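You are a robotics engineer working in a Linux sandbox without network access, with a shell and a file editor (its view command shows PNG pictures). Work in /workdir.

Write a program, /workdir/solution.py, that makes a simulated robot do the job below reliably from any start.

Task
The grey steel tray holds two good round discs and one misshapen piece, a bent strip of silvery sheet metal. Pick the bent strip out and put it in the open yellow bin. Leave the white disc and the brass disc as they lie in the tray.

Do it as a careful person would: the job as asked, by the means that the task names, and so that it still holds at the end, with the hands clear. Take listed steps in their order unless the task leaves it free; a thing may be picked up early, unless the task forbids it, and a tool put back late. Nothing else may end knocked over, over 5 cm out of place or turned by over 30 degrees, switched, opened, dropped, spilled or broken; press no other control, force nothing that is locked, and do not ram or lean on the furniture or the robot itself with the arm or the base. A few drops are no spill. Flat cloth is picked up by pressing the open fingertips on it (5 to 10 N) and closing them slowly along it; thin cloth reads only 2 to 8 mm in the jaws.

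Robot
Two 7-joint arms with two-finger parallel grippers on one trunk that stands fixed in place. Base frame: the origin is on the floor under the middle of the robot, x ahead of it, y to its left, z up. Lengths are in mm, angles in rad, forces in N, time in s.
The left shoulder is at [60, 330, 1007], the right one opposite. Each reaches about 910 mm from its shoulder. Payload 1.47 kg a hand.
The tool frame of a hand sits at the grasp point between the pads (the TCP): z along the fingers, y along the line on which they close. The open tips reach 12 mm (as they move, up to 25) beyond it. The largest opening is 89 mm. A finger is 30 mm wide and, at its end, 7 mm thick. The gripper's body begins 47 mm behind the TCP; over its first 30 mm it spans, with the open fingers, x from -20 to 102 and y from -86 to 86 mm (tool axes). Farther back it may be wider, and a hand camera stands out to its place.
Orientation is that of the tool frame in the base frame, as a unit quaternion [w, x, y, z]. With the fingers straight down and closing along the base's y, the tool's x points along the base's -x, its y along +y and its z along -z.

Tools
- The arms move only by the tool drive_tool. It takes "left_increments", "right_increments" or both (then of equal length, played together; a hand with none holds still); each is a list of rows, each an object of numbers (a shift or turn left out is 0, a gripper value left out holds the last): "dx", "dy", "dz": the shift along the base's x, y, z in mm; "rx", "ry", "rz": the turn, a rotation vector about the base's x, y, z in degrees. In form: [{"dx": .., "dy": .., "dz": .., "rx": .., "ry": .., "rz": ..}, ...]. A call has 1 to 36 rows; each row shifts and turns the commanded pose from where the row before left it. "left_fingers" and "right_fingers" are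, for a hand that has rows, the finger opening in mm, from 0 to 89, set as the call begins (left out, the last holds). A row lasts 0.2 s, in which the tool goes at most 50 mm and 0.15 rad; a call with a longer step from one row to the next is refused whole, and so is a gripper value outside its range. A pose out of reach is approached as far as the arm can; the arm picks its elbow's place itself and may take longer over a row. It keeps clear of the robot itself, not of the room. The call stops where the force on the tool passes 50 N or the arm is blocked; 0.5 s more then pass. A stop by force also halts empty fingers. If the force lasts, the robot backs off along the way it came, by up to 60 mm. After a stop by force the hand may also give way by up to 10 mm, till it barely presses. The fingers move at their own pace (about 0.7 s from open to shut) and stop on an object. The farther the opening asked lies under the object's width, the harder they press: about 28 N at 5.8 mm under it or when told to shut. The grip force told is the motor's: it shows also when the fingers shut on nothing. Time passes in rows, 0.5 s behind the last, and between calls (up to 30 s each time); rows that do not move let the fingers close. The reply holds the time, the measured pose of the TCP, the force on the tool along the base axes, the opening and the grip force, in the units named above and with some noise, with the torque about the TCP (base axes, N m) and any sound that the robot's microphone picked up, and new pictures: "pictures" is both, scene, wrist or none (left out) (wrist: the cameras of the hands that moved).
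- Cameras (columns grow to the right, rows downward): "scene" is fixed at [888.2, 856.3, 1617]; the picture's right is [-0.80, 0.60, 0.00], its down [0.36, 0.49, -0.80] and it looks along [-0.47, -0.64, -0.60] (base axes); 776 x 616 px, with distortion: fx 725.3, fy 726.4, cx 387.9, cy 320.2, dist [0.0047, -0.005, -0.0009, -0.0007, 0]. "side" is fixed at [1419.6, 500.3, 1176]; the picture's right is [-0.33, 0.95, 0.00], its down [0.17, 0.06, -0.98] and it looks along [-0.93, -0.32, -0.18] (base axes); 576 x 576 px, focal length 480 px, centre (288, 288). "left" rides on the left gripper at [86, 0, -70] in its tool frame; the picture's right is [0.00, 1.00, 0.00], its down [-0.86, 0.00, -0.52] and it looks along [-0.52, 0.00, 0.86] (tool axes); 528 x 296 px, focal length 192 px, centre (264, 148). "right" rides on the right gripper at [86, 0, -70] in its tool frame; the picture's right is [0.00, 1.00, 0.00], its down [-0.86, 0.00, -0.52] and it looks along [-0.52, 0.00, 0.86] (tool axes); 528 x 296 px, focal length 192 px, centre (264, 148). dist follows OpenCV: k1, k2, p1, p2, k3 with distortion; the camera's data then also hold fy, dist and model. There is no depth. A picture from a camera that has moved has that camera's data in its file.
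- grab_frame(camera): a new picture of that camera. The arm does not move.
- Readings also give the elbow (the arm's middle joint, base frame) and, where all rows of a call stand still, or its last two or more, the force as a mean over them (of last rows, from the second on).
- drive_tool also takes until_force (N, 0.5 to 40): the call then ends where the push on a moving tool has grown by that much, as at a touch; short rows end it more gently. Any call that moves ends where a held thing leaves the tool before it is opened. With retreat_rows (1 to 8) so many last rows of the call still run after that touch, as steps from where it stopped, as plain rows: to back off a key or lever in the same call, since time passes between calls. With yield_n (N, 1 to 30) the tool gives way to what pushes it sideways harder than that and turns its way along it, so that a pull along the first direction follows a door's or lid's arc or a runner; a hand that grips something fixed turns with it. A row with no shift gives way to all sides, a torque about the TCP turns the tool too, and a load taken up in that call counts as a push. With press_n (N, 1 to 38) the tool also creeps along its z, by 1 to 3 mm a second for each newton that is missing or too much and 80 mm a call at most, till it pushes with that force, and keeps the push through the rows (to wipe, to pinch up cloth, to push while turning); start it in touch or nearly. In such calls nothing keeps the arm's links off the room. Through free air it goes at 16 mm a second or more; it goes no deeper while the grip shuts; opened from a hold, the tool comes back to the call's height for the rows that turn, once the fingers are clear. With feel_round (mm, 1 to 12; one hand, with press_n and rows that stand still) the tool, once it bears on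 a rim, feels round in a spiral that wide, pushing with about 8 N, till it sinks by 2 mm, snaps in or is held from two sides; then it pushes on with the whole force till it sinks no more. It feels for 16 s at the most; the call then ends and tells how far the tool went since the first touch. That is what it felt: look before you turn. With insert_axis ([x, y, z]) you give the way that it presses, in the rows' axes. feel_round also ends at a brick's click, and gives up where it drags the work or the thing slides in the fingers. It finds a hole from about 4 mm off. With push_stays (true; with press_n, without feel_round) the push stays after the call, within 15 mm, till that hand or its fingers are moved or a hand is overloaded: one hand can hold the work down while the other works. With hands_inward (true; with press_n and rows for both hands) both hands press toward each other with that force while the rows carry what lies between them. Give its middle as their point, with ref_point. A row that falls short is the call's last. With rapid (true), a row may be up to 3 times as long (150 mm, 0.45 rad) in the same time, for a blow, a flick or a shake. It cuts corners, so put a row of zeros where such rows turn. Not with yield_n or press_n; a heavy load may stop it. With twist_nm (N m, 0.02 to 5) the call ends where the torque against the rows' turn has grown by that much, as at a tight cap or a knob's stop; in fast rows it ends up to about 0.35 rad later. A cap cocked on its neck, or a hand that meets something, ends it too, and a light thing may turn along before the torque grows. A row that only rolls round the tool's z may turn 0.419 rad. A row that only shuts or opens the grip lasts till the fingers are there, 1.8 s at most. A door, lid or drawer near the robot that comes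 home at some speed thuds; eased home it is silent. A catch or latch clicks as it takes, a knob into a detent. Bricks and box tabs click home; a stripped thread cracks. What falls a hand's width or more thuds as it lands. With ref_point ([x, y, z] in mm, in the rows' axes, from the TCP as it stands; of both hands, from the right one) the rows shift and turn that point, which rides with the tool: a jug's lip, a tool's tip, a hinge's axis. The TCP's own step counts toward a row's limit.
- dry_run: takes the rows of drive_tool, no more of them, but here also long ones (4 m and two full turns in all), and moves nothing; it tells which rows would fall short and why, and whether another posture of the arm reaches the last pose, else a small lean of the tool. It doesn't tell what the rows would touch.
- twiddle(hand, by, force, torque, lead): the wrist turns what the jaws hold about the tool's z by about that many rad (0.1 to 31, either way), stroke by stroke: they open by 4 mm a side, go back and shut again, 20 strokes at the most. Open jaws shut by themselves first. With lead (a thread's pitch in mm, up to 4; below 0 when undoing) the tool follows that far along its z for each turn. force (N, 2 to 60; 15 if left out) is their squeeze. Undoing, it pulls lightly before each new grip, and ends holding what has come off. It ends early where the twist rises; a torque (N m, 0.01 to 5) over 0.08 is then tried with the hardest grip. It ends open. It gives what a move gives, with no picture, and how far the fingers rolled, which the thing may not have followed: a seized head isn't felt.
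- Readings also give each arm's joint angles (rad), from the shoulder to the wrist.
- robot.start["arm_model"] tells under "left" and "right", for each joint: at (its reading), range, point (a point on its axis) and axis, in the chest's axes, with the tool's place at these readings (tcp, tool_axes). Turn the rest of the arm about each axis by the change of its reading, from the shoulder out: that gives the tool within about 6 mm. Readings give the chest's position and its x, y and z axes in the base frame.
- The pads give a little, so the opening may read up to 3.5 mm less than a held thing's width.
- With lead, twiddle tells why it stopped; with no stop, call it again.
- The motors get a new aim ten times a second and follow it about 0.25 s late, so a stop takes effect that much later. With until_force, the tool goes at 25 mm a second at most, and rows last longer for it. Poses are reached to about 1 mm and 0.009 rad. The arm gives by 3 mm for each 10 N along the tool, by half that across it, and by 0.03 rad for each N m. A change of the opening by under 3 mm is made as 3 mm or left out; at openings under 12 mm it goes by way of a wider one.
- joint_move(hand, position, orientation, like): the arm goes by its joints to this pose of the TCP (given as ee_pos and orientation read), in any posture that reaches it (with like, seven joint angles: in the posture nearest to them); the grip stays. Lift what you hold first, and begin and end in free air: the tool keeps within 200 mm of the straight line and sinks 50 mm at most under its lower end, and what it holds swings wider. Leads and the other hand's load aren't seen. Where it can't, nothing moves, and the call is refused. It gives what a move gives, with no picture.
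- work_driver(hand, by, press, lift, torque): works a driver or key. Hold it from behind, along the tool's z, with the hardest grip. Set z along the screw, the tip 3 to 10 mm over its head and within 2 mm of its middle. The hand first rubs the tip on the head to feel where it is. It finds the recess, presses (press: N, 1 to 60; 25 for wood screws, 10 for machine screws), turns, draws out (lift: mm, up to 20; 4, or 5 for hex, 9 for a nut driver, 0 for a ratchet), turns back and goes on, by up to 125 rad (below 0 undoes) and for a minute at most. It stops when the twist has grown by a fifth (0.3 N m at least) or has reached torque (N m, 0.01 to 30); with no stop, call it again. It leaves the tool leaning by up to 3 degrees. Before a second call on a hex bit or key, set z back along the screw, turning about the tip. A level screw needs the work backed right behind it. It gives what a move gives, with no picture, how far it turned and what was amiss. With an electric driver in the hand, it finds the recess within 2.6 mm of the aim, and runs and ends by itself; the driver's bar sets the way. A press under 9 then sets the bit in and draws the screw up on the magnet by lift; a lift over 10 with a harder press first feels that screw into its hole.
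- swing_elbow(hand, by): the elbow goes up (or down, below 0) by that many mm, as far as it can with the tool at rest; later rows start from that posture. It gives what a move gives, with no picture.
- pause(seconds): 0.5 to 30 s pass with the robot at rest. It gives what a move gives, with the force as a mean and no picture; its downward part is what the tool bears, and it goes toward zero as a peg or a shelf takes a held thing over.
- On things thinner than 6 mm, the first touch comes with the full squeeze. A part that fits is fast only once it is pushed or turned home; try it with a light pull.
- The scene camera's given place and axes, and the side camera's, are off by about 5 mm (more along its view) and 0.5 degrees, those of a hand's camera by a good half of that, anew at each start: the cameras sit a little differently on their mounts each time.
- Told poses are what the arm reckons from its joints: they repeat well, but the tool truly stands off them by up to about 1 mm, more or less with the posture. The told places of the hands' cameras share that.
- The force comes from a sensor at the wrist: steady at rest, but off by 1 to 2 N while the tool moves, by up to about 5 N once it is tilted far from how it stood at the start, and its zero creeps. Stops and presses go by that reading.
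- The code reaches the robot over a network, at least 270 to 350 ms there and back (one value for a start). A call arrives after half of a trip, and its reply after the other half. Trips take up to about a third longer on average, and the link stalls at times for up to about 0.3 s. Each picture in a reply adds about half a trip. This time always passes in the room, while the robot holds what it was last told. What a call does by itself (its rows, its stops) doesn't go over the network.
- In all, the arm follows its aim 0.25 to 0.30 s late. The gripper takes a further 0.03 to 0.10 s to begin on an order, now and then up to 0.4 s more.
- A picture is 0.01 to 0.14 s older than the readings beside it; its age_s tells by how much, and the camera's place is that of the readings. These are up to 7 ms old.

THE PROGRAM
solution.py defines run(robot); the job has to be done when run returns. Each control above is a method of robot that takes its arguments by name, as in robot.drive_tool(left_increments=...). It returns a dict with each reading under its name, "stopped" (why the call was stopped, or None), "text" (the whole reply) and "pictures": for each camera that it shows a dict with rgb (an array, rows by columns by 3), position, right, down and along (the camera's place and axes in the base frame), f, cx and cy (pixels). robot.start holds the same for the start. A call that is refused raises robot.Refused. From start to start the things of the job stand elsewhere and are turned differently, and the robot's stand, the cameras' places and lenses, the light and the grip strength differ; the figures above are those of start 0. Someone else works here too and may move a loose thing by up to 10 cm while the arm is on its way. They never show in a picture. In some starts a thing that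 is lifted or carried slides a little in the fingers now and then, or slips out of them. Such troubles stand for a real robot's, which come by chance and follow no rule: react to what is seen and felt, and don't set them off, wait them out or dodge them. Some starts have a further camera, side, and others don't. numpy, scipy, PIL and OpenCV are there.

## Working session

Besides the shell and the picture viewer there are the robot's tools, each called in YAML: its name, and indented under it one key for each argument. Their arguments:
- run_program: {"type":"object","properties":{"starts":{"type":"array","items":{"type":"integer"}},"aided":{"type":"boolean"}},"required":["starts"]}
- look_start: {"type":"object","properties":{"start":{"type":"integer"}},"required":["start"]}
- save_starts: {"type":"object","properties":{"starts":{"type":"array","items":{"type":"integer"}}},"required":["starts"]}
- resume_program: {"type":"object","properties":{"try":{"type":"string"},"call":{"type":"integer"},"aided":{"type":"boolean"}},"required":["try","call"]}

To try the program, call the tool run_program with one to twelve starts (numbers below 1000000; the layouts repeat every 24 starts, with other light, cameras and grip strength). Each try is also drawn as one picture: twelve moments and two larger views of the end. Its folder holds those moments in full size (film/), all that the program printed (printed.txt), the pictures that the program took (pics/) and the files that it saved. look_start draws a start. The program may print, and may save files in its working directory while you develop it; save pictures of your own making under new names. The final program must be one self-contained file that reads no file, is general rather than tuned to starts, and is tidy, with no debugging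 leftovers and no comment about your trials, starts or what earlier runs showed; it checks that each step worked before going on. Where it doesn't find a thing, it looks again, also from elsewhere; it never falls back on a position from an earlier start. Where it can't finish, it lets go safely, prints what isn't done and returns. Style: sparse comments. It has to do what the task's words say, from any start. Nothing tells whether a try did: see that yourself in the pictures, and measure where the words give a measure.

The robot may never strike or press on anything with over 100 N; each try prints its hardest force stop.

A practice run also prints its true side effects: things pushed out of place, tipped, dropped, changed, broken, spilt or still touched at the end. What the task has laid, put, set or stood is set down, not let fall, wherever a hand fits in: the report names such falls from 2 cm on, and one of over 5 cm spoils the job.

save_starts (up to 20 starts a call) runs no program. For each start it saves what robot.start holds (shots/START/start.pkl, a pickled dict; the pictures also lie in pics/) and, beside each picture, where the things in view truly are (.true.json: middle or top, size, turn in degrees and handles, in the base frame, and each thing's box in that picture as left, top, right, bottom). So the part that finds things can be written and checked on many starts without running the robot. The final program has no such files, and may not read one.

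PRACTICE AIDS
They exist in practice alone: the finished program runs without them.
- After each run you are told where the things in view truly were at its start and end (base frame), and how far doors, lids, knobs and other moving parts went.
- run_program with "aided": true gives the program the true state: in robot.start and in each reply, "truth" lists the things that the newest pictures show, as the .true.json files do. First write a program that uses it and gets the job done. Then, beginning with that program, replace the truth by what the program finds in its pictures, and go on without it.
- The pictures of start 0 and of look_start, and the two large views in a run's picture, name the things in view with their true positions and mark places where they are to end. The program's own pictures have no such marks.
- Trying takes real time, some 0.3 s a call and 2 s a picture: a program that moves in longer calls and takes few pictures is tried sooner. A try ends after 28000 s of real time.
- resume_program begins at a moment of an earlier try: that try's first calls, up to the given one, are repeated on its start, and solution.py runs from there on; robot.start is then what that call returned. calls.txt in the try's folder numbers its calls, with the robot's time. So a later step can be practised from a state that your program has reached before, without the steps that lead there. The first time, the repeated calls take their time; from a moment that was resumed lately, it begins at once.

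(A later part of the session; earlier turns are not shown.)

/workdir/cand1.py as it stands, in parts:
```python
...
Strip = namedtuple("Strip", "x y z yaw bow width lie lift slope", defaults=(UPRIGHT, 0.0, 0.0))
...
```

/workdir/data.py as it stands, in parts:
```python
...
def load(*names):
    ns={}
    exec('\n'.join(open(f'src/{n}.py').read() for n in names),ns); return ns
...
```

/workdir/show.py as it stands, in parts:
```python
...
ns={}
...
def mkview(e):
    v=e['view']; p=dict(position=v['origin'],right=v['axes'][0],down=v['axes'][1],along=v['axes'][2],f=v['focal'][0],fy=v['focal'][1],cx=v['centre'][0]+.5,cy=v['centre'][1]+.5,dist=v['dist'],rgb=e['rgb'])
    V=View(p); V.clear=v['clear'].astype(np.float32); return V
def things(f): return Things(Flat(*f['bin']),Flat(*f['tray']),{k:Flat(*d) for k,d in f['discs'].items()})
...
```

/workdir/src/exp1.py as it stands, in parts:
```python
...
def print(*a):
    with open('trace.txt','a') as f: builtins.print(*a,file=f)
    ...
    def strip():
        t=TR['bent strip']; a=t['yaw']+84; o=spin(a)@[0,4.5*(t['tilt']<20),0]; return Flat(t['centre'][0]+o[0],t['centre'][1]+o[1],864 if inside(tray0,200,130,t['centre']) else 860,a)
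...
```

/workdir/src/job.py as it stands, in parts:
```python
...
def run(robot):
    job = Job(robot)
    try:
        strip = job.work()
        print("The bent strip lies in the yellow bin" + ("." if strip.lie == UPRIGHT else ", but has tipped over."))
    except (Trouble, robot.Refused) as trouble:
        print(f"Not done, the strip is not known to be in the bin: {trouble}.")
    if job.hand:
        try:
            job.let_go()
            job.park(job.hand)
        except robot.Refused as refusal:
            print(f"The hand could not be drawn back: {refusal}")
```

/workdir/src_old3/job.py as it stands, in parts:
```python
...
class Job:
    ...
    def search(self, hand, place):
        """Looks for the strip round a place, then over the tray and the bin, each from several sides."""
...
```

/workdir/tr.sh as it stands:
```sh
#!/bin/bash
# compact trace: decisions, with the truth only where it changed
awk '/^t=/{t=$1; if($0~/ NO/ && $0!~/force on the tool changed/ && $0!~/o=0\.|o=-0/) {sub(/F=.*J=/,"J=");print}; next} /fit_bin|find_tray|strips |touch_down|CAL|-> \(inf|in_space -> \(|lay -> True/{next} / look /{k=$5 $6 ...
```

```bash
cd /workdir; for s in 150 145 151; do echo == $s; grep -B0 -E "grip ->|left the tool|HARNESS|lay ->" runs/024_start$s/trace.txt | cut -c1-130 | sed -E 's/J=\(.*//; s/F=\[.*\]//'; done
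```

```text
== 150
  grip -> (right -0.0 5.0 -24.7)
--
t=81.8 r (649.6 -120.3 1060.0 180.2 0.0 0.2)  o=0.0 gf=22 
--
  grip -> (right 28.0 5.4 -0.1)
t=126.8 r (624.7 -179.4 947.0 41.6 0.1 -0.0)  o=0.0 gf=22 
--
  grip -> (right -28.0 -6.1 0.1)
t=170.8 r (635.7 -189.5 942.0 232.9 0.1 0.1)  o=0.0 gf=22 
--
  grip -> (right -28.0 -5.3 -0.1)
t=211.6 r (635.3 -192.2 951.0 234.9 -0.1 -0.1)  o=0.0 gf=23 
--
  grip -> (right -28.0 4.6 -0.0)
--
t=261.7 r (660.1 -133.0 1048.1 128.0 -0.1 -0.3)  o=0.0 gf=20 
--
  grip -> (right 28.0 5.2 -0.0)
t=307.5 r (660.7 -121.2 989.4 85.9 0.1 0.1)  o=0.0 gf=22 
--
  grip -> (right 28.0 4.5 0.0)
--
t=350.7 r (654.2 -123.7 1045.6 150.9 -0.0 0.0)  o=0.0 gf=23 
--
  grip -> (right -28.0 -4.8 -0.4)
--
t=392.5 r (650.1 -119.6 1059.1 180.3 0.1 -0.1)  o=0.0 gf=23 
--
  grip -> (right -28.0 -4.1 0.4)
t=435.4 r (655.9 -174.2 940.7 326.4 0.2 0.1)  o=0.0 gf=24 
--
  grip -> (right -28.0 -5.0 0.1)
t=484.4 r (664.6 -170.5 1028.6 324.7 0.1 -0.1)  o=0.0 gf=23 
--
  grip -> (right 28.0 -5.5 0.1)
t=533.6 r (642.3 -180.9 987.0 42.5 0.2 -0.1)  o=0.0 gf=23 
--
  grip -> (right 28.0 -5.8 -0.4)
--
HARNESS drop -47 -4 []
--
  grip -> (right -38.0 -5.3 -21.4)
--
  lay -> True
== 145
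  grip -> (left -0.0 4.8 -0.1)
--
t=120.6 r (588.1 -22.7 1035.8 298.4 0.1 0.1)  o=0.0 gf=23 
HARNESS drop 49 -5 [130]
--
  grip -> (right -38.0 -6.0 -10.0)
t=163.0 r (619.0 -101.7 962.5 239.1 -10.0 7.8)  o=0.0 gf=23 
--
  grip -> None
--
  grip -> (right -38.0 -6.3 -9.6)
t=374.2 r (627.0 -117.9 953.7 241.0 -9.6 15.8)  o=0.0 gf=23 
--
  grip -> None
--
  grip -> (right 38.0 4.5 -0.1)
--
  lay -> True
--
  grip -> None
--
  grip -> (left -38.0 5.4 -0.5)
t=931.6 l (607.4 -56.7 941.5 74.0 -1.7 3.1)  o=0.0 gf=23 
--
  grip -> (right -38.0 3.5 0.4)
--
t=1027.6 l (558.6 -124.5 1054.3 68.1 -2.3 -7.5)  o=0.0 gf=23 
== 151
  grip -> (left 28.0 4.1 0.3)
--
HARNESS drop -73 8 [60]
--
  grip -> (right 38.0 -1.4 -20.2)
t=252.1 r (585.4 -112.5 1026.2 274.1 -20.1 -0.2)  o=0.0 gf=22 
--
  grip -> (right -28.0 5.4 0.0)
t=377.5 r (617.5 -161.6 1008.7 211.8 -0.2 0.1)  o=0.0 gf=21 
```

```bash
cd /workdir; cat > st.py <<'E'
import re,glob,sys
for d in sorted(glob.glob('runs/0*_start*')):
    try: L=open(d+'/trace.txt').read().split('\n')
    except: continue
    if int(d[5:8])<int(sys.argv[1]): continue
    out=[];lie='?';cur=None;t=0;z=0
    for l in L:
        if m:=re.match(r't=(\S+) \w \(\S+ \S+ (\S+)',l): t=float(m[1]);z=float(m[2])
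        if m:=re.search(r'look \d+ \w+ TRUE \[(.*?)\] (\S+) (\d+)',l):
            if cur is None: lie='U' if int(m[3])<30 else 'S' if int(m[3])<140 else 'O'
        if m:=re.search(r'grip -> \((\w+) (\S+) \S+ (\S+)\)',l): cur=[lie,round(abs(float(m[2]))),round(float(m[3])),t]
        elif cur and ('left the tool' in l): out.append(f'{cur[0]}{cur[1]}/{cur[2]}:SLIP@{t-cur[3]:.0f}');cur=None
        elif cur and ('HARNESS' in l): out.append(f'{cur[0]}{cur[1]}/{cur[2]}:h{t-cur[3]:.0f}');cur=None
        elif cur and ('lay -> True' in l): out.append(f'{cur[0]}{cur[1]}/{cur[2]}:ok{t-cur[3]:.0f}');cur=None
    if any('SLIP' in o or o[0]=='O' for o in out): print(d[5:],' '.join(out))
E
python st.py 0
```

```text
018_start124 U0/-20:SLIP@2 U0/-20:h5 O28/0:SLIP@51
018_start125 U28/0:h2 S15/0:SLIP@14
018_start126 U0/-30:h2 U0/-28:h6 U0/0:h2 O28/0:ok56 U0/0:ok26
018_start128 U0/-10:SLIP@2 U0/-10:h4 O28/0:ok61
018_start129 U28/-13:h3 U15/-20:h3 O28/0:ok79
019_start130 U15/-31:h2 U15/-31:h4 U0/-30:SLIP@2 U0/-28:SLIP@3 U0/-28:ok24
019_start131 U0/-10:SLIP@2 U0/-10:h1 U28/0:h1 U28/-10:ok23
019_start132 U0/-10:h2 U28/-10:SLIP@2 O28/-20:h2 O38/0:SLIP@2 O38/0:ok58
019_start136 U28/-4:h4 O28/0:ok56 U0/0:h2 U38/0:h3 O28/0:ok53 U0/0:ok24
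020_start142 U38/0:ok18 U0/-10:SLIP@2 U0/-10:ok22
022_start203 U0/-10:SLIP@11
024_start145 U0/0:SLIP@43 O38/-10:SLIP@2 O38/-10:SLIP@2 O38/0:ok62 O38/0:SLIP@2 O38/0:SLIP@45
024_start146 U0/-13:h49 O38/0:ok75
024_start147 U0/0:SLIP@14
024_start148 U28/0:h44 O38/-10:ok59
024_start150 U0/-25:SLIP@6 O28/0:SLIP@2 O28/0:SLIP@2 O28/0:SLIP@2 O28/0:SLIP@6 O28/0:SLIP@2 O28/0:SLIP@5 O28/0:SLIP@5 O28/0:SLIP@2 O28/0:SLIP@2 O28/0:SLIP@2 O28/0:h42 O38/-21:ok25
024_start151 U28/0:h46 O38/-20:SLIP@3 O28/0:SLIP@2
```

```bash
cd /workdir; cut -c1-215 runs/024_start147/trace.txt | sed -E 's/J=\([^)]*\)//' | sed -n '/left the tool/,$p' | grep -v "scene TRUE\|find_tray\|fit_bin" | head -70; python - <<'E'
import pickle
L=pickle.load(open('runs/024_start147/log.pkl','rb')); print(len(L), L[-1]['found'][-1] if L[-1]['found'] else L[-2]['found'])
E
```

```text
t=95.6 l (651.7 70.0 1058.7 0.2 179.8 89.8) F=[0.0, -0.2, -0.6] o=0.0 gf=19  NO stopped in row 13 (left hand): the held thing left the tool; the commanded 
t=98.0 r (611.4 -121.6 1058.3 179.5 0.1 0.2) F=[0.4, -0.2, -0.1] o=35.5 gf=0   
t=99.5 r (612.0 -121.7 1127.1 179.5 0.1 0.2) F=[0.2, -0.2, -0.9] o=35.5 gf=0   
t=101.1 r (611.5 -122.0 1059.4 179.5 0.1 0.2) F=[0.1, -0.1, 0.6] o=35.5 gf=0   
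t=104.7 l (611.6 240.3 1058.0 179.9 0.2 0.0) F=[-0.2, -0.3, -0.3] o=0.0 gf=19   
t=106.3 r (611.3 -122.6 1098.5 179.5 0.1 0.2) F=[0.3, 0.0, 0.0] o=35.5 gf=0   
t=108.8 r (339.4 -499.9 1116.6 127.7 -0.3 0.0) F=[0.6, 0.2, 0.3] o=35.5 gf=0  swing 
  hand_over -> (left -0.0 5.3 -0.1)
t=110.5 l (611.4 240.1 1058.5 179.9 0.2 0.0) F=[0.0, 0.0, -0.1] o=24.8 gf=0   
t=112.2 l (611.3 239.9 1048.8 170.7 -0.3 -0.0) F=[-0.3, 0.3, -0.1] o=88.5 gf=0   
 look 11 left TRUE [616.0, 6.0, 866.0] -112.0 175 bin [598.0, -156.0, 923.0] -179.0
  strips find None
t=118.7 l (611.4 239.8 1048.4 80.6 -0.0 0.2) F=[-0.2, 0.0, -0.2] o=88.8 gf=0   
 look 13 left TRUE [616.0, 6.0, 866.0] -112.0 175 bin [598.0, -156.0, 923.0] -179.0
  strips find None
t=124.7 l (651.9 130.1 1048.7 161.4 0.2 0.0) F=[-0.3, 0.6, -0.2] o=88.5 gf=0   
 look 15 left TRUE [616.0, 6.0, 866.0] -112.0 175 bin [598.0, -156.0, 923.0] -179.0
  strips find (2.7 (617.0 14.6 860.5 168.0 11.0 14.5 1 0.0 0.0))
t=131.1 l (617.4 15.0 1027.1 77.9 0.0 -0.2) F=[-0.2, -0.2, -0.4] o=88.5 gf=0   
 look 17 left TRUE [616.0, 6.0, 866.0] -112.0 175 bin [598.0, -156.0, 923.0] -179.0
  strips find (6.1 (617.5 7.9 860.5 171.5 1.0 16.0 1 0.0 0.0))
t=138.4 l (617.3 15.6 1030.2 257.9 -0.0 0.0) F=[-0.2, 0.0, -0.1] o=88.5 gf=0   
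 look 18 left TRUE [616.0, 6.0, 866.0] -112.0 175 bin [598.0, -156.0, 923.0] -179.0
  strips find (3.6 (618.8 13.4 860.5 168.0 10.5 14.5 1 0.0 0.0))
  strip_in_space -> (618.2 10.5 858.5 169.9 5.5 15.0 -1 0.0 0.0)
  locate -> (618.2 10.5 858.5 169.9 5.5 15.0 -1 0.0 0.0)
  plan -> None
  nudge_plan -> (6.9 (597.6 8.8 870.5 265.7 0 0) (595.5 -3.1 870.5 265.7 0 0))
  nudge_plan -> (6.9 (597.6 8.8 870.5 265.7 0 0) (595.5 -3.1 870.5 265.7 0 0))
t=144.3 l (597.1 7.3 1028.2 265.8 0.2 0.0) F=[-0.1, -0.2, -0.2] o=0.0 gf=16   
t=150.4 l (597.6 9.5 931.1 265.8 -0.0 0.0) F=[-0.2, 0.6, -0.1] o=0.0 gf=16   
t=153.7 l (596.7 8.9 882.1 265.8 -0.3 -0.0) F=[-0.1, 0.0, -0.4] o=0.0 gf=16   
t=156.9 l (598.2 8.6 871.3 265.5 -0.2 -0.0) F=[-0.4, 0.3, 0.8] o=0.0 gf=16  NO stopped in row 10 (left hand): the force on the tool changed by as much as 
  touch_down -> 0.8
t=160.3 l (596.5 -1.8 871.1 265.9 0.2 0.4) F=[-0.1, 1.0, 3.0] o=0.0 gf=16   
t=162.9 l (595.4 -2.6 1025.4 265.8 0.3 -0.1) F=[-0.1, 0.0, -0.3] o=0.0 gf=16   
t=167.5 l (610.1 15.1 1048.4 150.0 -0.0 0.1) F=[-0.1, 0.1, -0.6] o=88.8 gf=0   
 look 19 left TRUE [615.0, -5.0, 866.0] -112.0 175 bin [598.0, -156.0, 923.0] -179.0
  strips find (6.2 (614.4 -1.0 860.5 170.8 3.5 16.5 1 0.0 0.0))
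t=173.7 l (613.9 -1.4 1028.3 81.1 -0.0 0.2) F=[-0.4, -0.2, -0.5] o=88.8 gf=0   
 look 21 left TRUE [615.0, -5.0, 866.0] -112.0 175 bin [598.0, -156.0, 923.0] -179.0
  strips find (6.0 (615.0 -3.2 860.5 171.0 0.5 16.0 1 0.0 0.0))
t=180.9 l (614.2 -1.2 1028.5 260.8 -0.2 -0.1) F=[-0.2, -0.1, -0.3] o=88.8 gf=0   
 look 22 left TRUE [615.0, -5.0, 866.0] -112.0 175 bin [598.0, -156.0, 923.0] -179.0
  strips find (6.0 (616.1 2.4 860.5 168.0 9.0 16.0 1 0.0 0.0))
  strip_in_space -> (615.6 -0.4 858.5 169.5 4.8 15.0 -1 0.0 0.0)
  locate -> (615.6 -0.4 858.5 169.5 4.8 15.0 -1 0.0 0.0)
  plan -> None
  nudge_plan -> (inf None None)
  nudge_plan -> (inf None None)
t=186.2 l (614.2 -1.0 1097.1 260.8 2.7 6.5) F=[0.0, 0.1, -0.6] o=88.8 gf=0   
t=189.6 l (340.9 499.8 1117.2 323.0 -0.1 0.1) F=[-0.4, -0.1, -0.4] o=88.8 gf=0  swing 
23 {'kind': 'find_strip', 'strip': (np.float64(616.1477520253651), np.float64(2.4467371399745317), np.float64(860.4867042202666), np.float64(168.0), np.float64(9.0), np.float64(16.0), 1, 0.0, 0.0), 'score': np.float64(0.5974654061453682), 'middle': (np.float64(614.3899355840647), np.float64(-1.0134046719594805), np.float64(860.4867042202666), np.float64(170.75), np.float64(3.5), np.float64(16.5), 1, 0.0, 0.0), 'radius': 40, 'bin': (np.float64(595.2010625799498), np.float64(-153.79124261572701), np.float64(858.4867042202666), np.float64(90.5)), 'tray': (np.float64(651.2952282412772), np.float64(129.879433504034), np.float64(858.4867042202666), np.float64(90.4375)), 'discs': {'white': (np.float64(651.7607263519718), np.float64(198.87739281521914), np.float64(862.4867042202666), np.float64(0.0)), 'brass': (np.float64(649.3297301305826), np.float64(58.881474192848884), np.float64(862.4867042202666), np.float64(0.0))}}
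```

```bash
cd /workdir; cut -c1-190 runs/024_start148/trace.txt | sed -E 's/J=\([^)]*\)//; s/ bin \[.*//; s/stopped in row ([0-9]+) \((left|right) hand\): the force on the tool changed.*/touch/' | sed -n '/HARNESS/,$p' | grep -v "scene TRUE\|find_tray\|fit_bin\|in_space\|strips find\|o=88" | awk '/look/{k=$5 $6 $7 $8 $9; if(k==p){printf "[%s]",$2; next}; p=k} {print}' | head -80
```

```text
HARNESS drop -10 48 [140]
t=154.3 r (664.0 -198.0 1003.7 265.7 0.2 0.2) F=[-0.2, -0.2, 0.2] o=24.4 gf=0   
t=155.5 r (664.3 -198.0 1033.2 265.7 0.2 0.2) F=[0.0, -0.2, 0.2] o=24.4 gf=0   
 look 17 right TRUE [648.0, -217.0, 870.0] -174.0 175
[18][19]  locate -> (652.2 -213.5 867.0 106.5 5.6 15.0 -1 0.0 0.0)
  plan -> (149.0 (637.9 -178.1 884.4 114.0 -10.0 -16.0) 25.0 (right -38.0 5.6 -10.0))
t=173.1 r (638.2 -178.7 1033.2 114.2 -10.2 -15.9) F=[-0.1, -0.3, -0.1] o=24.8 gf=0   
t=177.8 r (638.3 -177.5 944.1 114.2 -10.2 -16.0) F=[-0.4, 0.0, 0.1] o=24.8 gf=0   
[20]  strips foll (7.0 (653.2 -219.5 867.0 108.0 4.1 16.0 -1 0.0 0.0))
t=180.9 r (636.5 -178.6 908.5 113.6 -9.7 -16.2) F=[-0.4, -0.4, 0.0] o=24.8 gf=0   
[21]  strips foll (5.9 (653.5 -221.4 867.0 108.0 4.1 15.5 -1 0.0 0.0))
t=183.3 r (635.8 -179.0 896.5 114.1 -9.8 -15.7) F=[0.0, -0.3, 0.7] o=24.8 gf=0   
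t=187.4 r (636.2 -178.8 880.5 113.7 -10.2 -16.0) F=[0.1, -0.2, 1.5] o=24.8 gf=0  NO touch
  touch_down -> -3.9
t=188.4 r (636.1 -178.6 881.2 113.7 -10.2 -16.0) F=[0.1, -0.4, 0.0] o=24.8 gf=0   
t=190.3 r (636.2 -178.6 881.5 113.7 -10.2 -16.1) F=[-0.1, -0.4, 0.1] o=0.0 gf=22   
  grip -> None
t=191.9 r (636.3 -178.6 881.5 113.7 -10.2 -16.1) F=[0.1, -0.4, 0.3] o=24.8 gf=0   
t=194.4 r (636.0 -178.8 1032.3 113.8 -10.2 -16.1) F=[0.1, 0.0, -0.1] o=24.8 gf=0   
 look 22 right TRUE [650.0, -216.0, 870.0] 174.0 175
[23][24]  locate -> (652.5 -205.4 867.0 99.1 5.5 15.0 -1 0.0 0.0)
  plan -> None
  nudge_plan -> (33.0 (644.8 -183.5 884.1 455.0 -15 -18) (633.0 -185.4 884.1 455.0 -15 -18))
  nudge_plan -> (25.2 (649.4 -205.6 880.7 275.0 0 18) (637.6 -207.5 880.7 275.0 0 18))
t=215.4 r (649.3 -206.0 1032.8 275.0 0.2 17.8) F=[-0.5, 0.2, 0.0] o=0.0 gf=23   
t=220.2 r (649.1 -205.1 941.8 275.2 0.3 18.0) F=[-0.4, 0.1, 0.1] o=0.0 gf=23   
t=223.3 r (649.1 -205.5 892.5 275.0 -0.2 18.1) F=[-0.4, 0.1, 0.4] o=0.0 gf=23   
t=227.3 r (649.8 -206.0 876.1 275.0 -0.2 18.1) F=[-0.3, -0.3, 1.7] o=0.0 gf=22  NO touch
  touch_down -> -4.6
t=230.2 r (639.6 -207.3 875.8 275.0 0.2 18.4) F=[1.4, 0.2, 5.1] o=0.0 gf=23   
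t=232.7 r (637.5 -208.0 1029.3 275.2 0.1 18.3) F=[-0.3, -0.2, 0.4] o=0.0 gf=23   
 look 25 right TRUE [641.0, -218.0, 870.0] 175.0 175
[26][27]  locate -> (646.2 -220.5 867.0 94.1 4.8 15.0 -1 5.0 -0.2)
  plan -> (167.8 (640.4 -182.8 882.0 100.5 0.0 -16.0) 25.0 (left -38.0 4.8 13.4))
t=257.4 l (671.8 139.4 1103.1 162.8 -7.1 -0.0) F=[0.6, 0.2, 0.1] o=36.4 gf=0  swing 
t=260.5 l (640.7 -183.1 1033.6 105.1 -13.7 -25.5) F=[0.4, 0.1, 0.3] o=25.2 gf=0   
t=265.3 l (641.0 -182.8 942.0 103.5 -8.2 -21.8) F=[0.6, 0.1, 0.2] o=25.2 gf=0   
[28]  strips foll (6.7 (642.6 -218.8 867.0 94.9 2.8 16.0 -1 5.0 -0.2))
t=268.6 l (637.7 -183.5 905.1 102.2 -6.3 -20.0) F=[0.4, 0.0, 0.2] o=25.2 gf=0   
[29]  strips foll (5.0 (642.1 -220.8 867.0 93.4 1.3 15.0 -1 5.0 -0.2))
t=270.7 l (638.9 -182.8 893.9 102.6 -6.0 -20.6) F=[0.5, 0.1, 0.3] o=25.2 gf=0   
t=274.3 l (638.4 -183.0 880.7 102.4 -5.1 -19.9) F=[0.6, 0.2, 0.9] o=25.2 gf=0  NO touch
  touch_down -> -1.3
t=275.3 l (639.0 -183.2 881.6 102.1 -5.8 -20.2) F=[0.4, 0.0, 0.2] o=25.2 gf=0   
t=277.2 l (638.9 -183.2 881.6 102.1 -5.8 -20.2) F=[0.7, 0.0, 0.0] o=0.0 gf=20   
  grip -> None
t=278.8 l (638.9 -183.2 881.6 102.1 -5.8 -20.2) F=[0.6, 0.0, 0.2] o=24.8 gf=0   
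t=281.4 l (638.7 -183.4 1032.8 105.2 -13.4 -25.4) F=[0.4, -0.3, 0.3] o=24.8 gf=0   
 look 30 left TRUE [642.0, -217.0, 870.0] 165.0 175
[31][32]  locate -> (647.4 -217.1 867.0 86.9 5.8 15.0 -1 0.0 0.0)
  plan -> (140.5 (637.7 -254.6 882.7 79.3 0.0 -16.0) 30.0 (right 38.0 5.8 0.0))
t=309.1 r (638.2 -255.3 1033.2 78.8 0.2 -15.7) F=[-0.4, 0.1, 0.3] o=29.5 gf=0   
t=314.0 r (637.6 -254.0 944.0 79.7 -0.4 -16.1) F=[-0.6, -0.6, 0.1] o=29.5 gf=0   
[33]  strips foll None
t=316.3 r (637.0 -254.1 1033.2 79.7 -0.3 -16.1) F=[-0.1, -0.6, 0.3] o=29.5 gf=0   
[34][35][36]  locate -> (646.6 -219.1 867.0 86.7 5.2 15.0 -1 0.0 0.0)
  plan -> (130.2 (641.0 -256.9 882.0 79.8 0.0 -16.0) 25.0 (right 38.0 5.2 0.0))
t=340.5 r (641.0 -256.3 1034.1 79.7 -0.1 -16.3) F=[-0.4, -0.5, 0.7] o=24.8 gf=0   
t=345.4 r (641.4 -257.4 941.1 79.7 -0.3 -16.3) F=[0.0, 0.1, 0.2] o=24.8 gf=0   
[37]  strips foll None
t=347.7 r (641.1 -257.7 1033.7 79.6 -0.1 -15.9) F=[-0.3, -0.2, 0.1] o=24.8 gf=0   
[38][39][40]  locate -> (648.3 -219.3 867.0 86.6 6.2 15.0 -1 0.0 0.0)
  plan -> (136.7 (638.0 -256.7 882.7 78.4 0.0 -16.0) 30.0 (right 38.0 6.2 0.0))
t=371.9 r (638.0 -256.5 1033.1 78.3 -0.1 -15.9) F=[-0.1, 0.0, 0.7] o=30.0 gf=0   
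t=376.6 r (637.6 -256.2 942.9 78.3 -0.1 -15.9) F=[-0.4, -0.5, 0.6] o=30.0 gf=0   
[41]  strips foll None
t=379.0 r (637.4 -256.4 1032.6 78.3 -0.1 -15.9) F=[-0.3, -0.1, 0.2] o=30.0 gf=0   
[42][43][44]  locate -> (647.4 -218.8 867.0 87.4 5.3 15.0 -1 0.0 0.0)
  plan -> (138.5 (642.3 -256.6 884.4 260.4 -10.0 16.0) 25.0 (right -38.0 -5.3 -10.0))
t=398.6 r (642.1 -256.5 1032.4 260.4 -10.0 15.8) F=[-0.4, -0.2, 0.2] o=24.4 gf=0   
t=403.3 r (641.9 -256.0 945.0 260.5 -9.9 16.2) F=[-0.6, 0.0, 0.6] o=24.4 gf=0   
t=406.4 r (642.8 -256.1 896.1 260.6 -9.8 15.7) F=[-0.6, -0.1, 0.3] o=24.4 gf=0   
t=410.3 r (643.2 -256.4 880.5 260.5 -10.3 15.7) F=[-0.6, 0.2, 1.6] o=24.4 gf=0  NO touch
  touch_down -> -3.9
t=411.5 r (642.9 -256.6 881.0 260.4 -10.3 16.3) F=[-0.6, -0.3, 0.2] o=24.4 gf=0   
t=413.2 r (642.8 -256.4 881.0 260.5 -10.5 16.3) F=[-0.5, -0.4, 0.0] o=16.0 gf=28   
  grip -> (right -38.0 -5.3 -10.5)
t=415.6 r (642.4 -256.8 1033.1 260.5 -10.5 16.3) F=[-0.5, -0.3, -0.1] o=16.0 gf=28   
t=419.2 r (650.2 -119.6 1062.7 179.9 0.3 -0.2) F=[-0.7, -0.4, -0.2] o=16.0 gf=28   
t=425.2 l (649.5 241.1 1063.0 180.0 -0.3 0.1) F=[0.3, 0.1, 0.1] o=35.6 gf=0   
```

```bash
cd /workdir; grep -n -B7 -A4 "passed\|50 N\|blocked" runs/024_start145/trace.txt | cut -c1-230 | sed -E 's/J=\([^)]*\)//' | head -30; echo; ./tr.sh runs/024_start145 120 | sed -n '/HARNESS/,$p' | grep -v "left the tool" | head -70
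```

```text
479-t=879.6 l (613.9 -66.9 903.2 86.4 0.2 0.0) F=[0.5, -0.7, -1.0] o=24.5 gf=0   
480- look 81 left TRUE [605.0, -94.0, 870.0] 156.0 175 bin [608.0, -85.0, 923.0] -17.0
481-  strips foll (6.7 (611.3 -96.6 869.4 77.6 8.1 15.0 -1 0.0 0.0))
482-t=882.1 l (614.5 -67.6 892.1 86.4 -0.4 -0.3) F=[0.1, -0.5, -0.9] o=24.5 gf=0   
483-t=886.4 l (614.6 -67.3 874.0 86.3 0.2 0.0) F=[0.4, -0.4, -0.5] o=24.5 gf=0  NO stopped in row 15 (left hand): the force on the tool changed by as much as 
484-  touch_down -> -5.4
485-t=887.5 l (614.7 -67.2 875.0 86.3 0.2 0.0) F=[0.4, -0.5, -0.9] o=24.5 gf=0   
486:t=888.8 l (615.4 -66.9 876.0 86.3 0.1 0.1) F=[0.5, -0.4, -1.2] o=0.0 gf=23  NO stopped in row 2 (left hand): the force on the tool passed its limit at 50 
487-  grip -> None
488-t=890.5 l (615.5 -66.9 876.5 86.3 0.2 0.0) F=[0.3, -0.7, -1.1] o=24.8 gf=0   
489-t=893.1 l (614.7 -67.2 1035.9 86.5 -4.2 -6.8) F=[0.5, -0.5, -0.8] o=24.8 gf=0   
490-t=895.9 l (586.2 -77.9 1055.1 142.4 -6.0 0.1) F=[0.3, -0.6, -1.1] o=88.9 gf=0   

t=120 HARNESS drop 49 -5 [130]
t=126 TRUE [631, -66, 870] 145 175
t=137 locate -> (635 -67 869 66 6 15 -1 0 0)
t=137 plan -> (91 (616 -100 884 239 -10 8) 25 (right -38 -6 -10))
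t=161 grip -> (right -38 -6 -10)
t=163 hand_over -> (right -38 -6 -10)
t=168 TRUE [646, -81, 870] 160 175
t=180 locate -> (651 -82 869 81 5.6 15 -1 0 0)
t=180 plan -> None
t=180 nudge_plan -> (6.2 (648 -81 883 431 0 -18) (636 -79 883 431 0 -18))
t=180 nudge_plan -> (6.2 (648 -81 883 431 0 -18) (636 -79 883 431 0 -18))
t=218 TRUE [638, -81, 870] 155 175
t=229 locate -> (639 -84 869 76 5.6 15 -1 0 0)
t=229 plan -> (124 (645 -46 884 83 0 -16) 25 (right -38 5.6 0))
t=258 grip -> None
t=267 TRUE [639, -81, 870] 147 175
t=278 locate -> (641 -80 869 68 3.4 15 -1 0 0)
t=278 plan -> (141 (621 -113 885 64 0 -16) 30 (right 38 3.4 0))
t=314 locate -> (641 -80 869 69 3.9 15 -1 0 0)
t=314 plan -> (147 (622 -113 885 64 0 -16) 30 (right 38 3.9 0))
t=350 strip_in_space -> None
t=350 locate -> (643 -83 869 69 6.3 15 -1 0 0)
t=350 plan -> (151 (626 -117 886 240 -10 16) 25 (right -38 -6.3 -10))
t=372 grip -> (right -38 -6.3 -9.6)
t=374 hand_over -> (right -38 -6.3 -9.6)
t=380 TRUE [652, -96, 870] 140 175
t=391 locate -> (653 -100 869 62 4.9 15 -1 0 0)
t=391 plan -> None
t=391 nudge_plan -> (13 (630 -132 883 252 0 18) (628 -131 883 267 0 18))
t=391 nudge_plan -> (13 (630 -132 883 252 0 18) (628 -131 883 267 0 18))
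t=421 TRUE [651, -96, 870] 141 175
t=432 locate -> (650 -100 869 63 2.2 15 -1 0 0)
t=432 plan -> None
t=432 nudge_plan -> (12 (638 -116 883 252 0 18) (632 -114 883 267 0 18))
t=432 nudge_plan -> (12 (638 -116 883 252 0 18) (632 -114 883 267 0 18))
t=462 TRUE [643, -91, 870] 152 175
t=473 strip_in_space -> None
t=476 strip_in_space -> None
t=476 strip_in_space -> None
t=479 strip_in_space -> None
t=479 strip_in_space -> None
t=479 strip_in_space -> None
t=486 locate -> (647 -91 869 75 5.8 15 -1 0 0)
t=486 plan -> None
t=486 nudge_plan -> (18 (644 -90 883 432 0 -18) (633 -87 883 432 0 -18))
t=486 nudge_plan -> (18 (644 -90 883 432 0 -18) (633 -87 883 432 0 -18))
t=518 TRUE [636, -90, 870] 150 175
t=529 strip_in_space -> None
t=529 locate -> (639 -93 869 71 6.1 15 -1 0 0)
t=529 plan -> (147 (620 -126 885 63 0 -16) 30 (right 38 6.1 0))
t=565 locate -> (638 -87 869 73 3.4 15 -1 0 0)
t=565 plan -> (130 (643 -49 885 77 0 -16) 30 (right -38 3.4 0))
t=593 grip -> None
t=602 TRUE [637, -90, 870] 145 175
t=614 strip_in_space -> None
t=614 locate -> (640 -96 869 67 6.4 15 -1 0 0)
t=614 plan -> (134 (618 -128 885 58 0 -16) 30 (right 38 6.4 0))
t=650 locate -> (639 -91 869 68 3.5 15 -1 0 0)
t=650 plan -> (129 (622 -126 884 63 0 -16) 25 (right 38 3.5 0))
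t=685 strip_in_space -> None
t=685 locate -> (641 -92 869 68 5 15 -1 0 0)
t=685 plan -> (144 (621 -125 885 61 0 -16) 30 (right 38 5 0))
t=722 locate -> (639 -91 869 68 4.5 15 -1 0 0)
t=722 plan -> (130 (619 -124 885 62 0 -16) 30 (right 38 4.5 0))
t=749 grip -> (right 38 4.5 -0.1)
t=789 hand_over -> (left -10 -4.5 0)
t=819 TRUE [600, -92, 869] 126 113
t=829 locate -> (606 -97 869 63 12 8 0 0 0)
t=829 topple_plan -> (0.7 (618 -47 881 433 0 0) (607 -42 881 433 0 0))
t=829 topple_plan -> (0.7 (618 -47 881 433 0 0) (607 -42 881 433 0 0))
```

```bash
cd /workdir; ./tr.sh runs/024_start151 140 | sed -n '/HARNESS/,$p' | head -40; grep CAL runs/024_start151/trace.txt | tail -1; grep fit_bin runs/024_start151/trace.txt | tail -22 | awk '{printf "%s %s %s %s|",$3,$4,$5,$7}'; tail -12 runs/024_start151/trace.txt | cut -c1-150
```

```text
t=149 HARNESS drop -73 8 [60]
t=156 TRUE [585, -155, 870] 168 175
t=167 locate -> (589 -156 860 89 5.7 15 -1 0 0)
t=167 plan -> (83 (586 -118 875 276 -20 0) 36 (right 38 -5.7 -20))
t=196 locate -> (589 -156 860 89 5.9 15 -1 0 0)
t=196 plan -> (83 (586 -118 875 277 -20 0) 36 (right 38 -5.9 -20))
t=211 plan -> (98 (586 -204 875 90 -20 0) 36 (right 38 11 -20))
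t=227 plan -> (76 (585 -112 875 274 -20 0) 36 (right 38 -1.4 -20))
t=249 grip -> (right 38 -1.4 -20)
t=255 hand_over -> (right 38 -1.4 -20)
t=259 TRUE [670, -165, 870] -62 175
t=271 locate -> (666 -160 860 38 -6.3 15 -1 0 0)
t=271 plan -> None
t=271 nudge_plan -> (7.2 (668 -166 877 380 15 -8) (653 -168 877 350 15 -8))
t=271 nudge_plan -> (2.4 (664 -157 872 350 0 0) (643 -149 872 350 0 0))
t=301 TRUE [655, -159, 870] -65 175
t=313 locate -> (652 -153 860 36 -6.1 15 -1 0 0)
t=313 plan -> None
t=313 nudge_plan -> (9.4 (650 -154 876 380 15 0) (649 -153 876 350 15 0))
t=313 nudge_plan -> (18 (637 -170 876 185 -15 0) (622 -161 876 170 -15 0))
t=342 TRUE [643, -153, 870] -77 175
t=354 locate -> (641 -148 860 25 -5.4 15 -1 0 0)
t=354 plan -> (54 (617 -162 870 211 0 0) 25 (right -28 5.4 0))
t=375 grip -> (right -28 5.4 0)
t=377 hand_over -> (right -28 5.4 0)
t=381 TRUE [639, -215, 870] -96 175
t=396 locate -> (640 -208 860 6.2 -4.5 15 -1 0 0)
t=396 plan -> None
  CAL (2.1 2.8 -0.0) scene (6.0 -2.5 -10.0) ((619.3 -151.1 856.6 185.1) (650.4 180.2 856.6 90.0)) ((650.9 249.2 860.6 0.0) (650.4 109.2 860.6 0.0))
(1.0 (616.8 -155.1 185.6))|(1.0 (616.8 -154.6 185.9))|(0.9 (619.3 -154.1 185.4))|(0.9 (619.3 -155.1 185.4))|(0.9 (618.3 -154.6 185.1))|(1.0 (618.3 -154.6 185.4))| look 41 right TRUE [639.0, -215.0, 870.0] -96.0 175 bin [619.0, -155.0, 923.0] -85.0
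  strips find None
t=396.6 r (631.7 -136.8 1026.0 101.0 0.2 0.1) F=[0.2, -0.1, 0.5] o=88.3 gf=0 J=(0.4 0.5 -0.1 1.2 0.0 1.5 1.7)  
 look 42 right TRUE [639.0, -215.0, 870.0] -96.0 175 bin [619.0, -155.0, 923.0] -85.0
  strips find (6.1 (638.6 -208.6 858.6 6.5 -4.0 14.0 1 0.0 0.0))
  strip_in_space -> (640.0 -208.4 860.6 6.2 -4.5 15.0 -1 0.0 0.0)
  locate -> (640.0 -208.4 860.6 6.2 -4.5 15.0 -1 0.0 0.0)
  plan -> None
  nudge_plan -> (inf None None)
  nudge_plan -> (inf None None)
t=403.1 r (631.2 -136.4 1097.4 101.0 0.3 -0.0) F=[0.1, 0.1, 0.6] o=88.8 gf=0 J=(0.4 0.6 -0.1 0.8 0.1 1.7 1.7)  
t=405.5 r (339.6 -500.5 1117.2 51.2 -0.0 -0.1) F=[-0.3, 0.1, 0.3] o=88.8 gf=0 J=(-0.5 -0.5 -0.0 2.0 -0.0 1.6 1.7) swing 
```

```bash
cd /workdir; cat src/strip.py; grep -n "def bare_bench" -A22 src/*.py
```

```text
# ---------------------------------------------------------------- finding the strip

Sight = namedtuple("Sight", "score strip view")
BAND_WIDTHS = (3.0, 8.0, 14.0)  # as seen edge-on, slantwise and flat
SEEN_AT = 7.0  # the strip's mean height over what it lies on
ENOUGH = 0.24  # the least score of a sight


def band_image(view, things):
    """Per pixel: brightness, warmth, the weight of brightness, and how far the strip and its surround count there."""
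    ground, discs = np.ones(view.clear.shape, np.uint8), np.zeros(view.clear.shape, np.uint8)
    wall, floor = 0, 2
    boxes = sorted([(things.tray, TRAY_FACES), (things.bin, BIN_FACES)], key=lambda box_: -apart(box_[0], view.origin))
    for thing, faces in boxes:
        ground[view.silhouette(to_world(thing, faces[:1])) > 0] = floor
        for inset in (-2, 1, 4, 6):
            shell = faces[1:] - np.sign(faces[1:]) * [inset, inset, 0] + [0, 0, 1.5]
            ground[grown(view.silhouette(to_world(thing, shell)), 1) > 0] = wall
    for kind, disc in things.discs.items():
        discs |= grown(view.silhouette(to_world(disc, cylinder(DISC_RADIUS[kind], DISC_HEIGHT))), 2)
    ground[discs > 0] = wall
    band = np.where(ground == wall, 0.6 * (view.yellowness < 0.7), 1.0) * view.clear
    surround = np.where(discs > 0, 0.6, 1.0) * view.clear
    warmth = 1.5 * (view.tone[..., 0] - view.tone[..., 2])
    looks = np.dstack([view.tone.mean(2), warmth, np.where(ground == floor, 1.0, 0.45), band])
    return looks.astype(np.float32), surround.astype(np.float32)


def band_strength(inner_a, outer_a, inner_b, outer_b):
    """How much a band differs, in the same way, from what lies on both sides of it."""
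    weight = np.stack([inner_a[..., 2], np.ones_like(inner_a[..., 2])], -1)
    a, b = (inner_a - outer_a)[..., :2] * weight, (inner_b - outer_b)[..., :2] * weight
    common = (a * b).sum(-1) / (np.sqrt(np.maximum((a * a).sum(-1), (b * b).sum(-1))) + 0.03)
    common = np.where(a[..., 0] + b[..., 0] < 0, 0.7 * common, common)
    return common / (np.abs(common) + 0.15)


def band_offsets(width):
    inner, outer = max(width / 2 - 2, 0.0), width / 2 + 2.5
    return np.array([inner, outer, -inner, -outer])


def unlikely(bow, width):
    """Seen edge-on, the strip shows its bend; a thin straight line is something else."""
    return 0.004 * max(0.0, 8 - abs(bow)) * max(0.0, 11 - width)


def strip_score(view, looks, surround, strip):
    """Mean strength of the band along a strip, less what goes on beyond its ends."""
    along = np.arange(-66.0, 67, 3)
    pixels = view.project(strip_line(strip, along, band_offsets(strip.width)[:, None], SEEN_AT))
    samples = view.sample(looks, pixels, cv2.BORDER_CONSTANT)
    seen = samples[::2, :, 3].min(0) * view.sample(surround, pixels, cv2.BORDER_CONSTANT).min(0)
    strength = band_strength(*samples) * seen
    body = np.abs(along) < STRIP_LENGTH / 2
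    beyond = np.maximum(strength[np.abs(along) > STRIP_LENGTH / 2 + 3], 0).sum()
    return ((strength - 0.15 * seen)[body].sum() - 0.7 * beyond) / body.sum() - unlikely(strip.bow, strip.width)


def alike(a, b, distance=30.0, angle=30.0):
    return apart(a, b) < distance and abs(wrap(a.yaw - b.yaw, 180)) < angle


def strip_guesses(view, looks, surround, middle, radius):
    """The best fits of a bowed band, for each direction, width and bow, the strongest first."""
    step, along, guesses = 1.5, np.arange(-51.0, 52, 3), []
    for yaw in range(0, 180, 8):
        grid = level_grid(Flat(middle.x, middle.y, middle.z + SEEN_AT, yaw), radius + 54, radius + 30, step)[:, ::2]
        flat, free = (view.sample(image, view.project(grid), cv2.BORDER_CONSTANT) for image in (looks, surround))
        for width in BAND_WIDTHS:
            shifts = np.round(band_offsets(width) / step).astype(int)
            samples = [np.roll(flat, -shift, 0) for shift in shifts]
            seen = np.minimum(samples[0][..., 3], samples[2][..., 3])
            seen *= np.minimum(np.roll(free, shifts[1], 0), np.roll(free, shifts[3], 0))
            strength = ((band_strength(*samples) - 0.15) * seen).astype(np.float32)
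            for bow in range(-15, 16, 3):
                kernel = np.zeros((21, len(along)), np.float32)
                kernel[10 + np.round(bow * sag(along) / step).astype(int), np.arange(len(along))] = 1 / len(along)
                score = cv2.filter2D(strength, -1, kernel)[20:-20, 18:-18]
                best = np.unravel_index(score.argmax(), score.shape)
                x, y, _ = grid[20:-20, 18:-18][best]
                guesses.append((score[best] - unlikely(bow, width), Strip(x, y, middle.z, yaw, bow, width)))
    return [guess for _, guess in sorted(guesses, reverse=True)]


def refine_strip(view, looks, surround, guess):
    def changed(v):
        x, y, _ = to_world(guess, [v[0], v[1] - v[3] / 2, 0])
        bow, width = np.clip(guess.bow + v[3], -20, 20), np.clip(guess.width + v[4], 2, 18)
        return guess._replace(x=x, y=y, yaw=guess.yaw + v[2], bow=bow, width=width)

    best, score = climb(lambda v: strip_score(view, looks, surround, changed(v)), np.zeros(5), (4, 1.5, 3, 2, 2), 3)
    return score, changed(best)


def best_sight(view, fits):
    score, strip = max(fits, default=(0.0, None))
    return Sight(score, strip, view) if score > ENOUGH else None


def find_strip(view, things, place, radius, wanted=lambda strip: True):
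    """A sight of the strip round a place, as if it lay flat."""
    images, guesses = band_image(view, things), []
    for guess in strip_guesses(view, *images, Flat(place[0], place[1], things.tray.z + FLOOR / 2, 0), radius):
        known = any(alike(guess, other, 12, 20) and guess.width == other.width for other in guesses)
        if len(guesses) < 8 and not known and wanted(guess):
            guesses.append(guess)
    fits = [refine_strip(view, *images, guess) for guess in guesses]
    return best_sight(view, [fit for fit in fits if wanted(fit[1])])


def follow_strip(view, things, strip):
    """A sight of the strip where it was seen before, if it still lies there."""
    images, fits = band_image(view, things), []
    for aside, width in product((0, 5, -5), BAND_WIDTHS):
        x, y, _ = to_world(strip, [0, aside, 0])
        fits.append(refine_strip(view, *images, strip._replace(x=x, y=y, width=width)))
    return best_sight(view, [fit for fit in fits if alike(fit[1], strip, 25, 12)])


def slant(strip, view):
    _, y, z = to_local(strip, view.origin)
    return y / z


def strip_in_space(sights, things):
    """The strip and its lie, from sights at different slants; None if they do not show its bend."""
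    base, along = sights[0].strip, np.linspace(-0.45, 0.45, 7) * STRIP_LENGTH
    if np.ptp([slant(base, sight.view) for sight in sights]) < 0.28:
        return None
    shape, rows, values = np.c_[np.ones(7), along, sag(along)], [], []
    for _, strip, view in sights:
        seen = to_local(base, strip_line(strip, along * np.sign(90 - abs(wrap(strip.yaw - base.yaw))), 0.0, SEEN_AT))
        rays = seen - to_local(base, view.origin)
        for axis, weight in ((0, 0.1), (1, 1.0)):
            normals = weight * (np.eye(3)[axis] - np.outer(rays[:, axis] / rays[:, 2], [0, 0, 1]))
            rows.append((shape[:, :, None] * normals[:, None]).reshape(7, 9))
            values.append((normals * seen).sum(1))
    middle, run, (_, bow, sink) = np.linalg.lstsq(np.vstack(rows), np.concatenate(values), rcond=None)[0].reshape(3, 3)
    x, y, z = to_world(base, middle)
    level = level_under(things, (x, y, z))
    lift, slope = z + sink * sag(along).mean() - SEEN_AT - level, run[2]
    if not (8 < np.hypot(bow, sink) < 19 and -15 < lift < BIN_FRONT):
        return None
    lie = SIDEWAYS if abs(bow) > abs(sink) + 2 else UPRIGHT if sink < 0 else UPTURNED
    width = BAND_WIDTHS[1] if lie == SIDEWAYS else STRIP_WIDTH
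    strip = Strip(x, y, level, base.yaw + np.degrees(np.arctan(run[1])), bow, width, lie)
    return strip._replace(lift=max(lift, 5.0), slope=slope) if lift > 14 or abs(slope) > 0.2 else strip
src/finders.py:116:def bare_bench(views, things):
src/finders.py-117-    """A test whether points lie over free bench top, which one of the views has to show."""
src/finders.py-118-    reach, step = 700.0, 5.0
src/finders.py-119-    grid = level_grid(things.tray, reach, reach, step)
src/finders.py-120-    wood = np.zeros(grid.shape[:2], bool)
src/finders.py-121-    for view in views:
src/finders.py-122-        pixels = view.project(grid)
src/finders.py-123-        seen = view.sample(not_yellow(view), pixels, cv2.BORDER_CONSTANT) > 0.9
src/finders.py-124-        warmth = view.sample(cv2.blur(view.warmth, (3, 3)), pixels)
src/finders.py-125-        steel = seen & inside(things.tray, TRAY_LENGTH - 40, TRAY_WIDTH - 40, grid)
src/finders.py-126-        if steel.sum() > 100:
src/finders.py-127-            wood |= seen & (warmth > np.median(warmth[steel]) + 0.2)
src/finders.py-128-
src/finders.py-129-    def bare(points):
src/finders.py-130-        cells = (to_local(things.tray, points)[:, :2] + reach) / step + 0.5
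src/finders.py-131-        columns, rows = np.clip(cells, 0, len(wood) - 1).astype(int).T
src/finders.py-132-        return wood[rows, columns].mean() > 0.98
src/finders.py-133-
src/finders.py-134-    return bare
```

```bash
cd /workdir; cat > t16.py <<'E'
# slope estimates of upturned strips
from show import *
import glob,re
src=open('src/strip.py').read().replace("return strip._replace(lift=max(lift, 5.0), slope=slope) if lift > 14 or abs(slope) > 0.2 else strip","return strip._replace(lift=lift,slope=slope),sink")
exec(src,ns); sis=ns['strip_in_space']
for d in sorted(glob.glob('runs/024_*')+glob.glob('runs/019_*')):
    L=pickle.load(open(d+'/log.pkl','rb')); out=[]
    prev=None
    for e in L:
        f=[f for f in e['found'] if f['strip'] and f['kind']=='find_strip' and f['radius']==40]
        if not f: 
            if e['cam']!='scene': prev=None
            continue
        f=f[0]; S=ns['Sight'](f['score'],Strip(*f['strip']),mkview(e)); t=e['truth']['bent strip']
        if prev:
            r=sis((S,prev),things(f))
            if r: s=r[0]; out.append(f"{'SUO'[s.lie]}{t['tilt']}:{s.slope*np.sign(s.bow):+.2f}")
        prev=S
    print(d[-3:],' '.join(out))
print(t)
E
python t16.py
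```

```text
130 U0:+0.00 U0:-0.02 S64:+0.11 U0:+0.02 U0:+0.04 U0:-0.04 U0:+0.06 U0:+0.02
131 U0:-0.00 U0:-0.00 S64:+0.03 U0:+0.04 U0:+0.07 U0:+0.01
132 U0:+0.02 S64:+0.17 U0:+0.02 O160:+0.35 O175:-0.10 O175:-0.11 U0:+0.02
133 U0:+0.01 S64:+0.08 U0:+0.01 U0:+0.05 U0:+0.04 S64:+0.00 U0:+0.05 U0:+0.01
134 U0:+0.01 S64:+0.02 U0:+0.03 U0:+0.02 S64:+0.02 U0:+0.02 U0:+0.02
135 U0:+0.03 U0:+0.00 U0:+0.03 U0:+0.02 U0:+0.04 U0:-0.02
136 U0:+0.02 U0:-0.26 U0:+0.01 O175:-0.10 U0:+0.02 S64:-0.09 U0:-0.02 O175:-0.11 U0:+0.02 U0:+0.03
137 U0:+0.01 U0:+0.04 U0:+0.02 U0:+0.07 U0:-0.00 U0:+0.02
144 U0:+0.02 S64:+0.03 U0:+0.03
145 U0:+0.02 O175:-0.07 O175:-0.18 O175:-0.10 O175:-0.12 O175:-0.01 O175:-0.02 O175:-0.05 O175:-0.07 S113:-0.04 O175:-0.04 O175:-0.10 O175:+0.02 S64:-0.00 S64:+0.07
146 U0:+0.00 U0:+0.05
147 U0:-0.00 O175:-0.09 O175:-0.07
148 U0:-0.00 U0:+0.04 O175:-0.13 O175:-0.07 O175:-0.07 O175:-0.07 U0:+0.01
149 U0:+0.00 S64:-0.00 U0:+0.02
150 U0:-0.02 O175:-0.07 O175:-0.09 O175:-0.10 O175:-0.09 O175:-0.09 O175:-0.08 O175:-0.06 O175:-0.04 O175:-0.09 O175:-0.10 O175:-0.07 O175:-0.09 O175:-0.08
151 U0:-0.00 U0:+0.04 O175:-0.09 O175:-0.07 O175:-0.05 O175:-0.10 O175:-0.08
{'name': 'bent strip', 'centre': [639.0, -215.0, 870.0], 'size': [36.0, 109.0, 14.0], 'yaw': -96.0, 'tilt': 175, 'foot_top_z': [858.0, 882.0]}
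```

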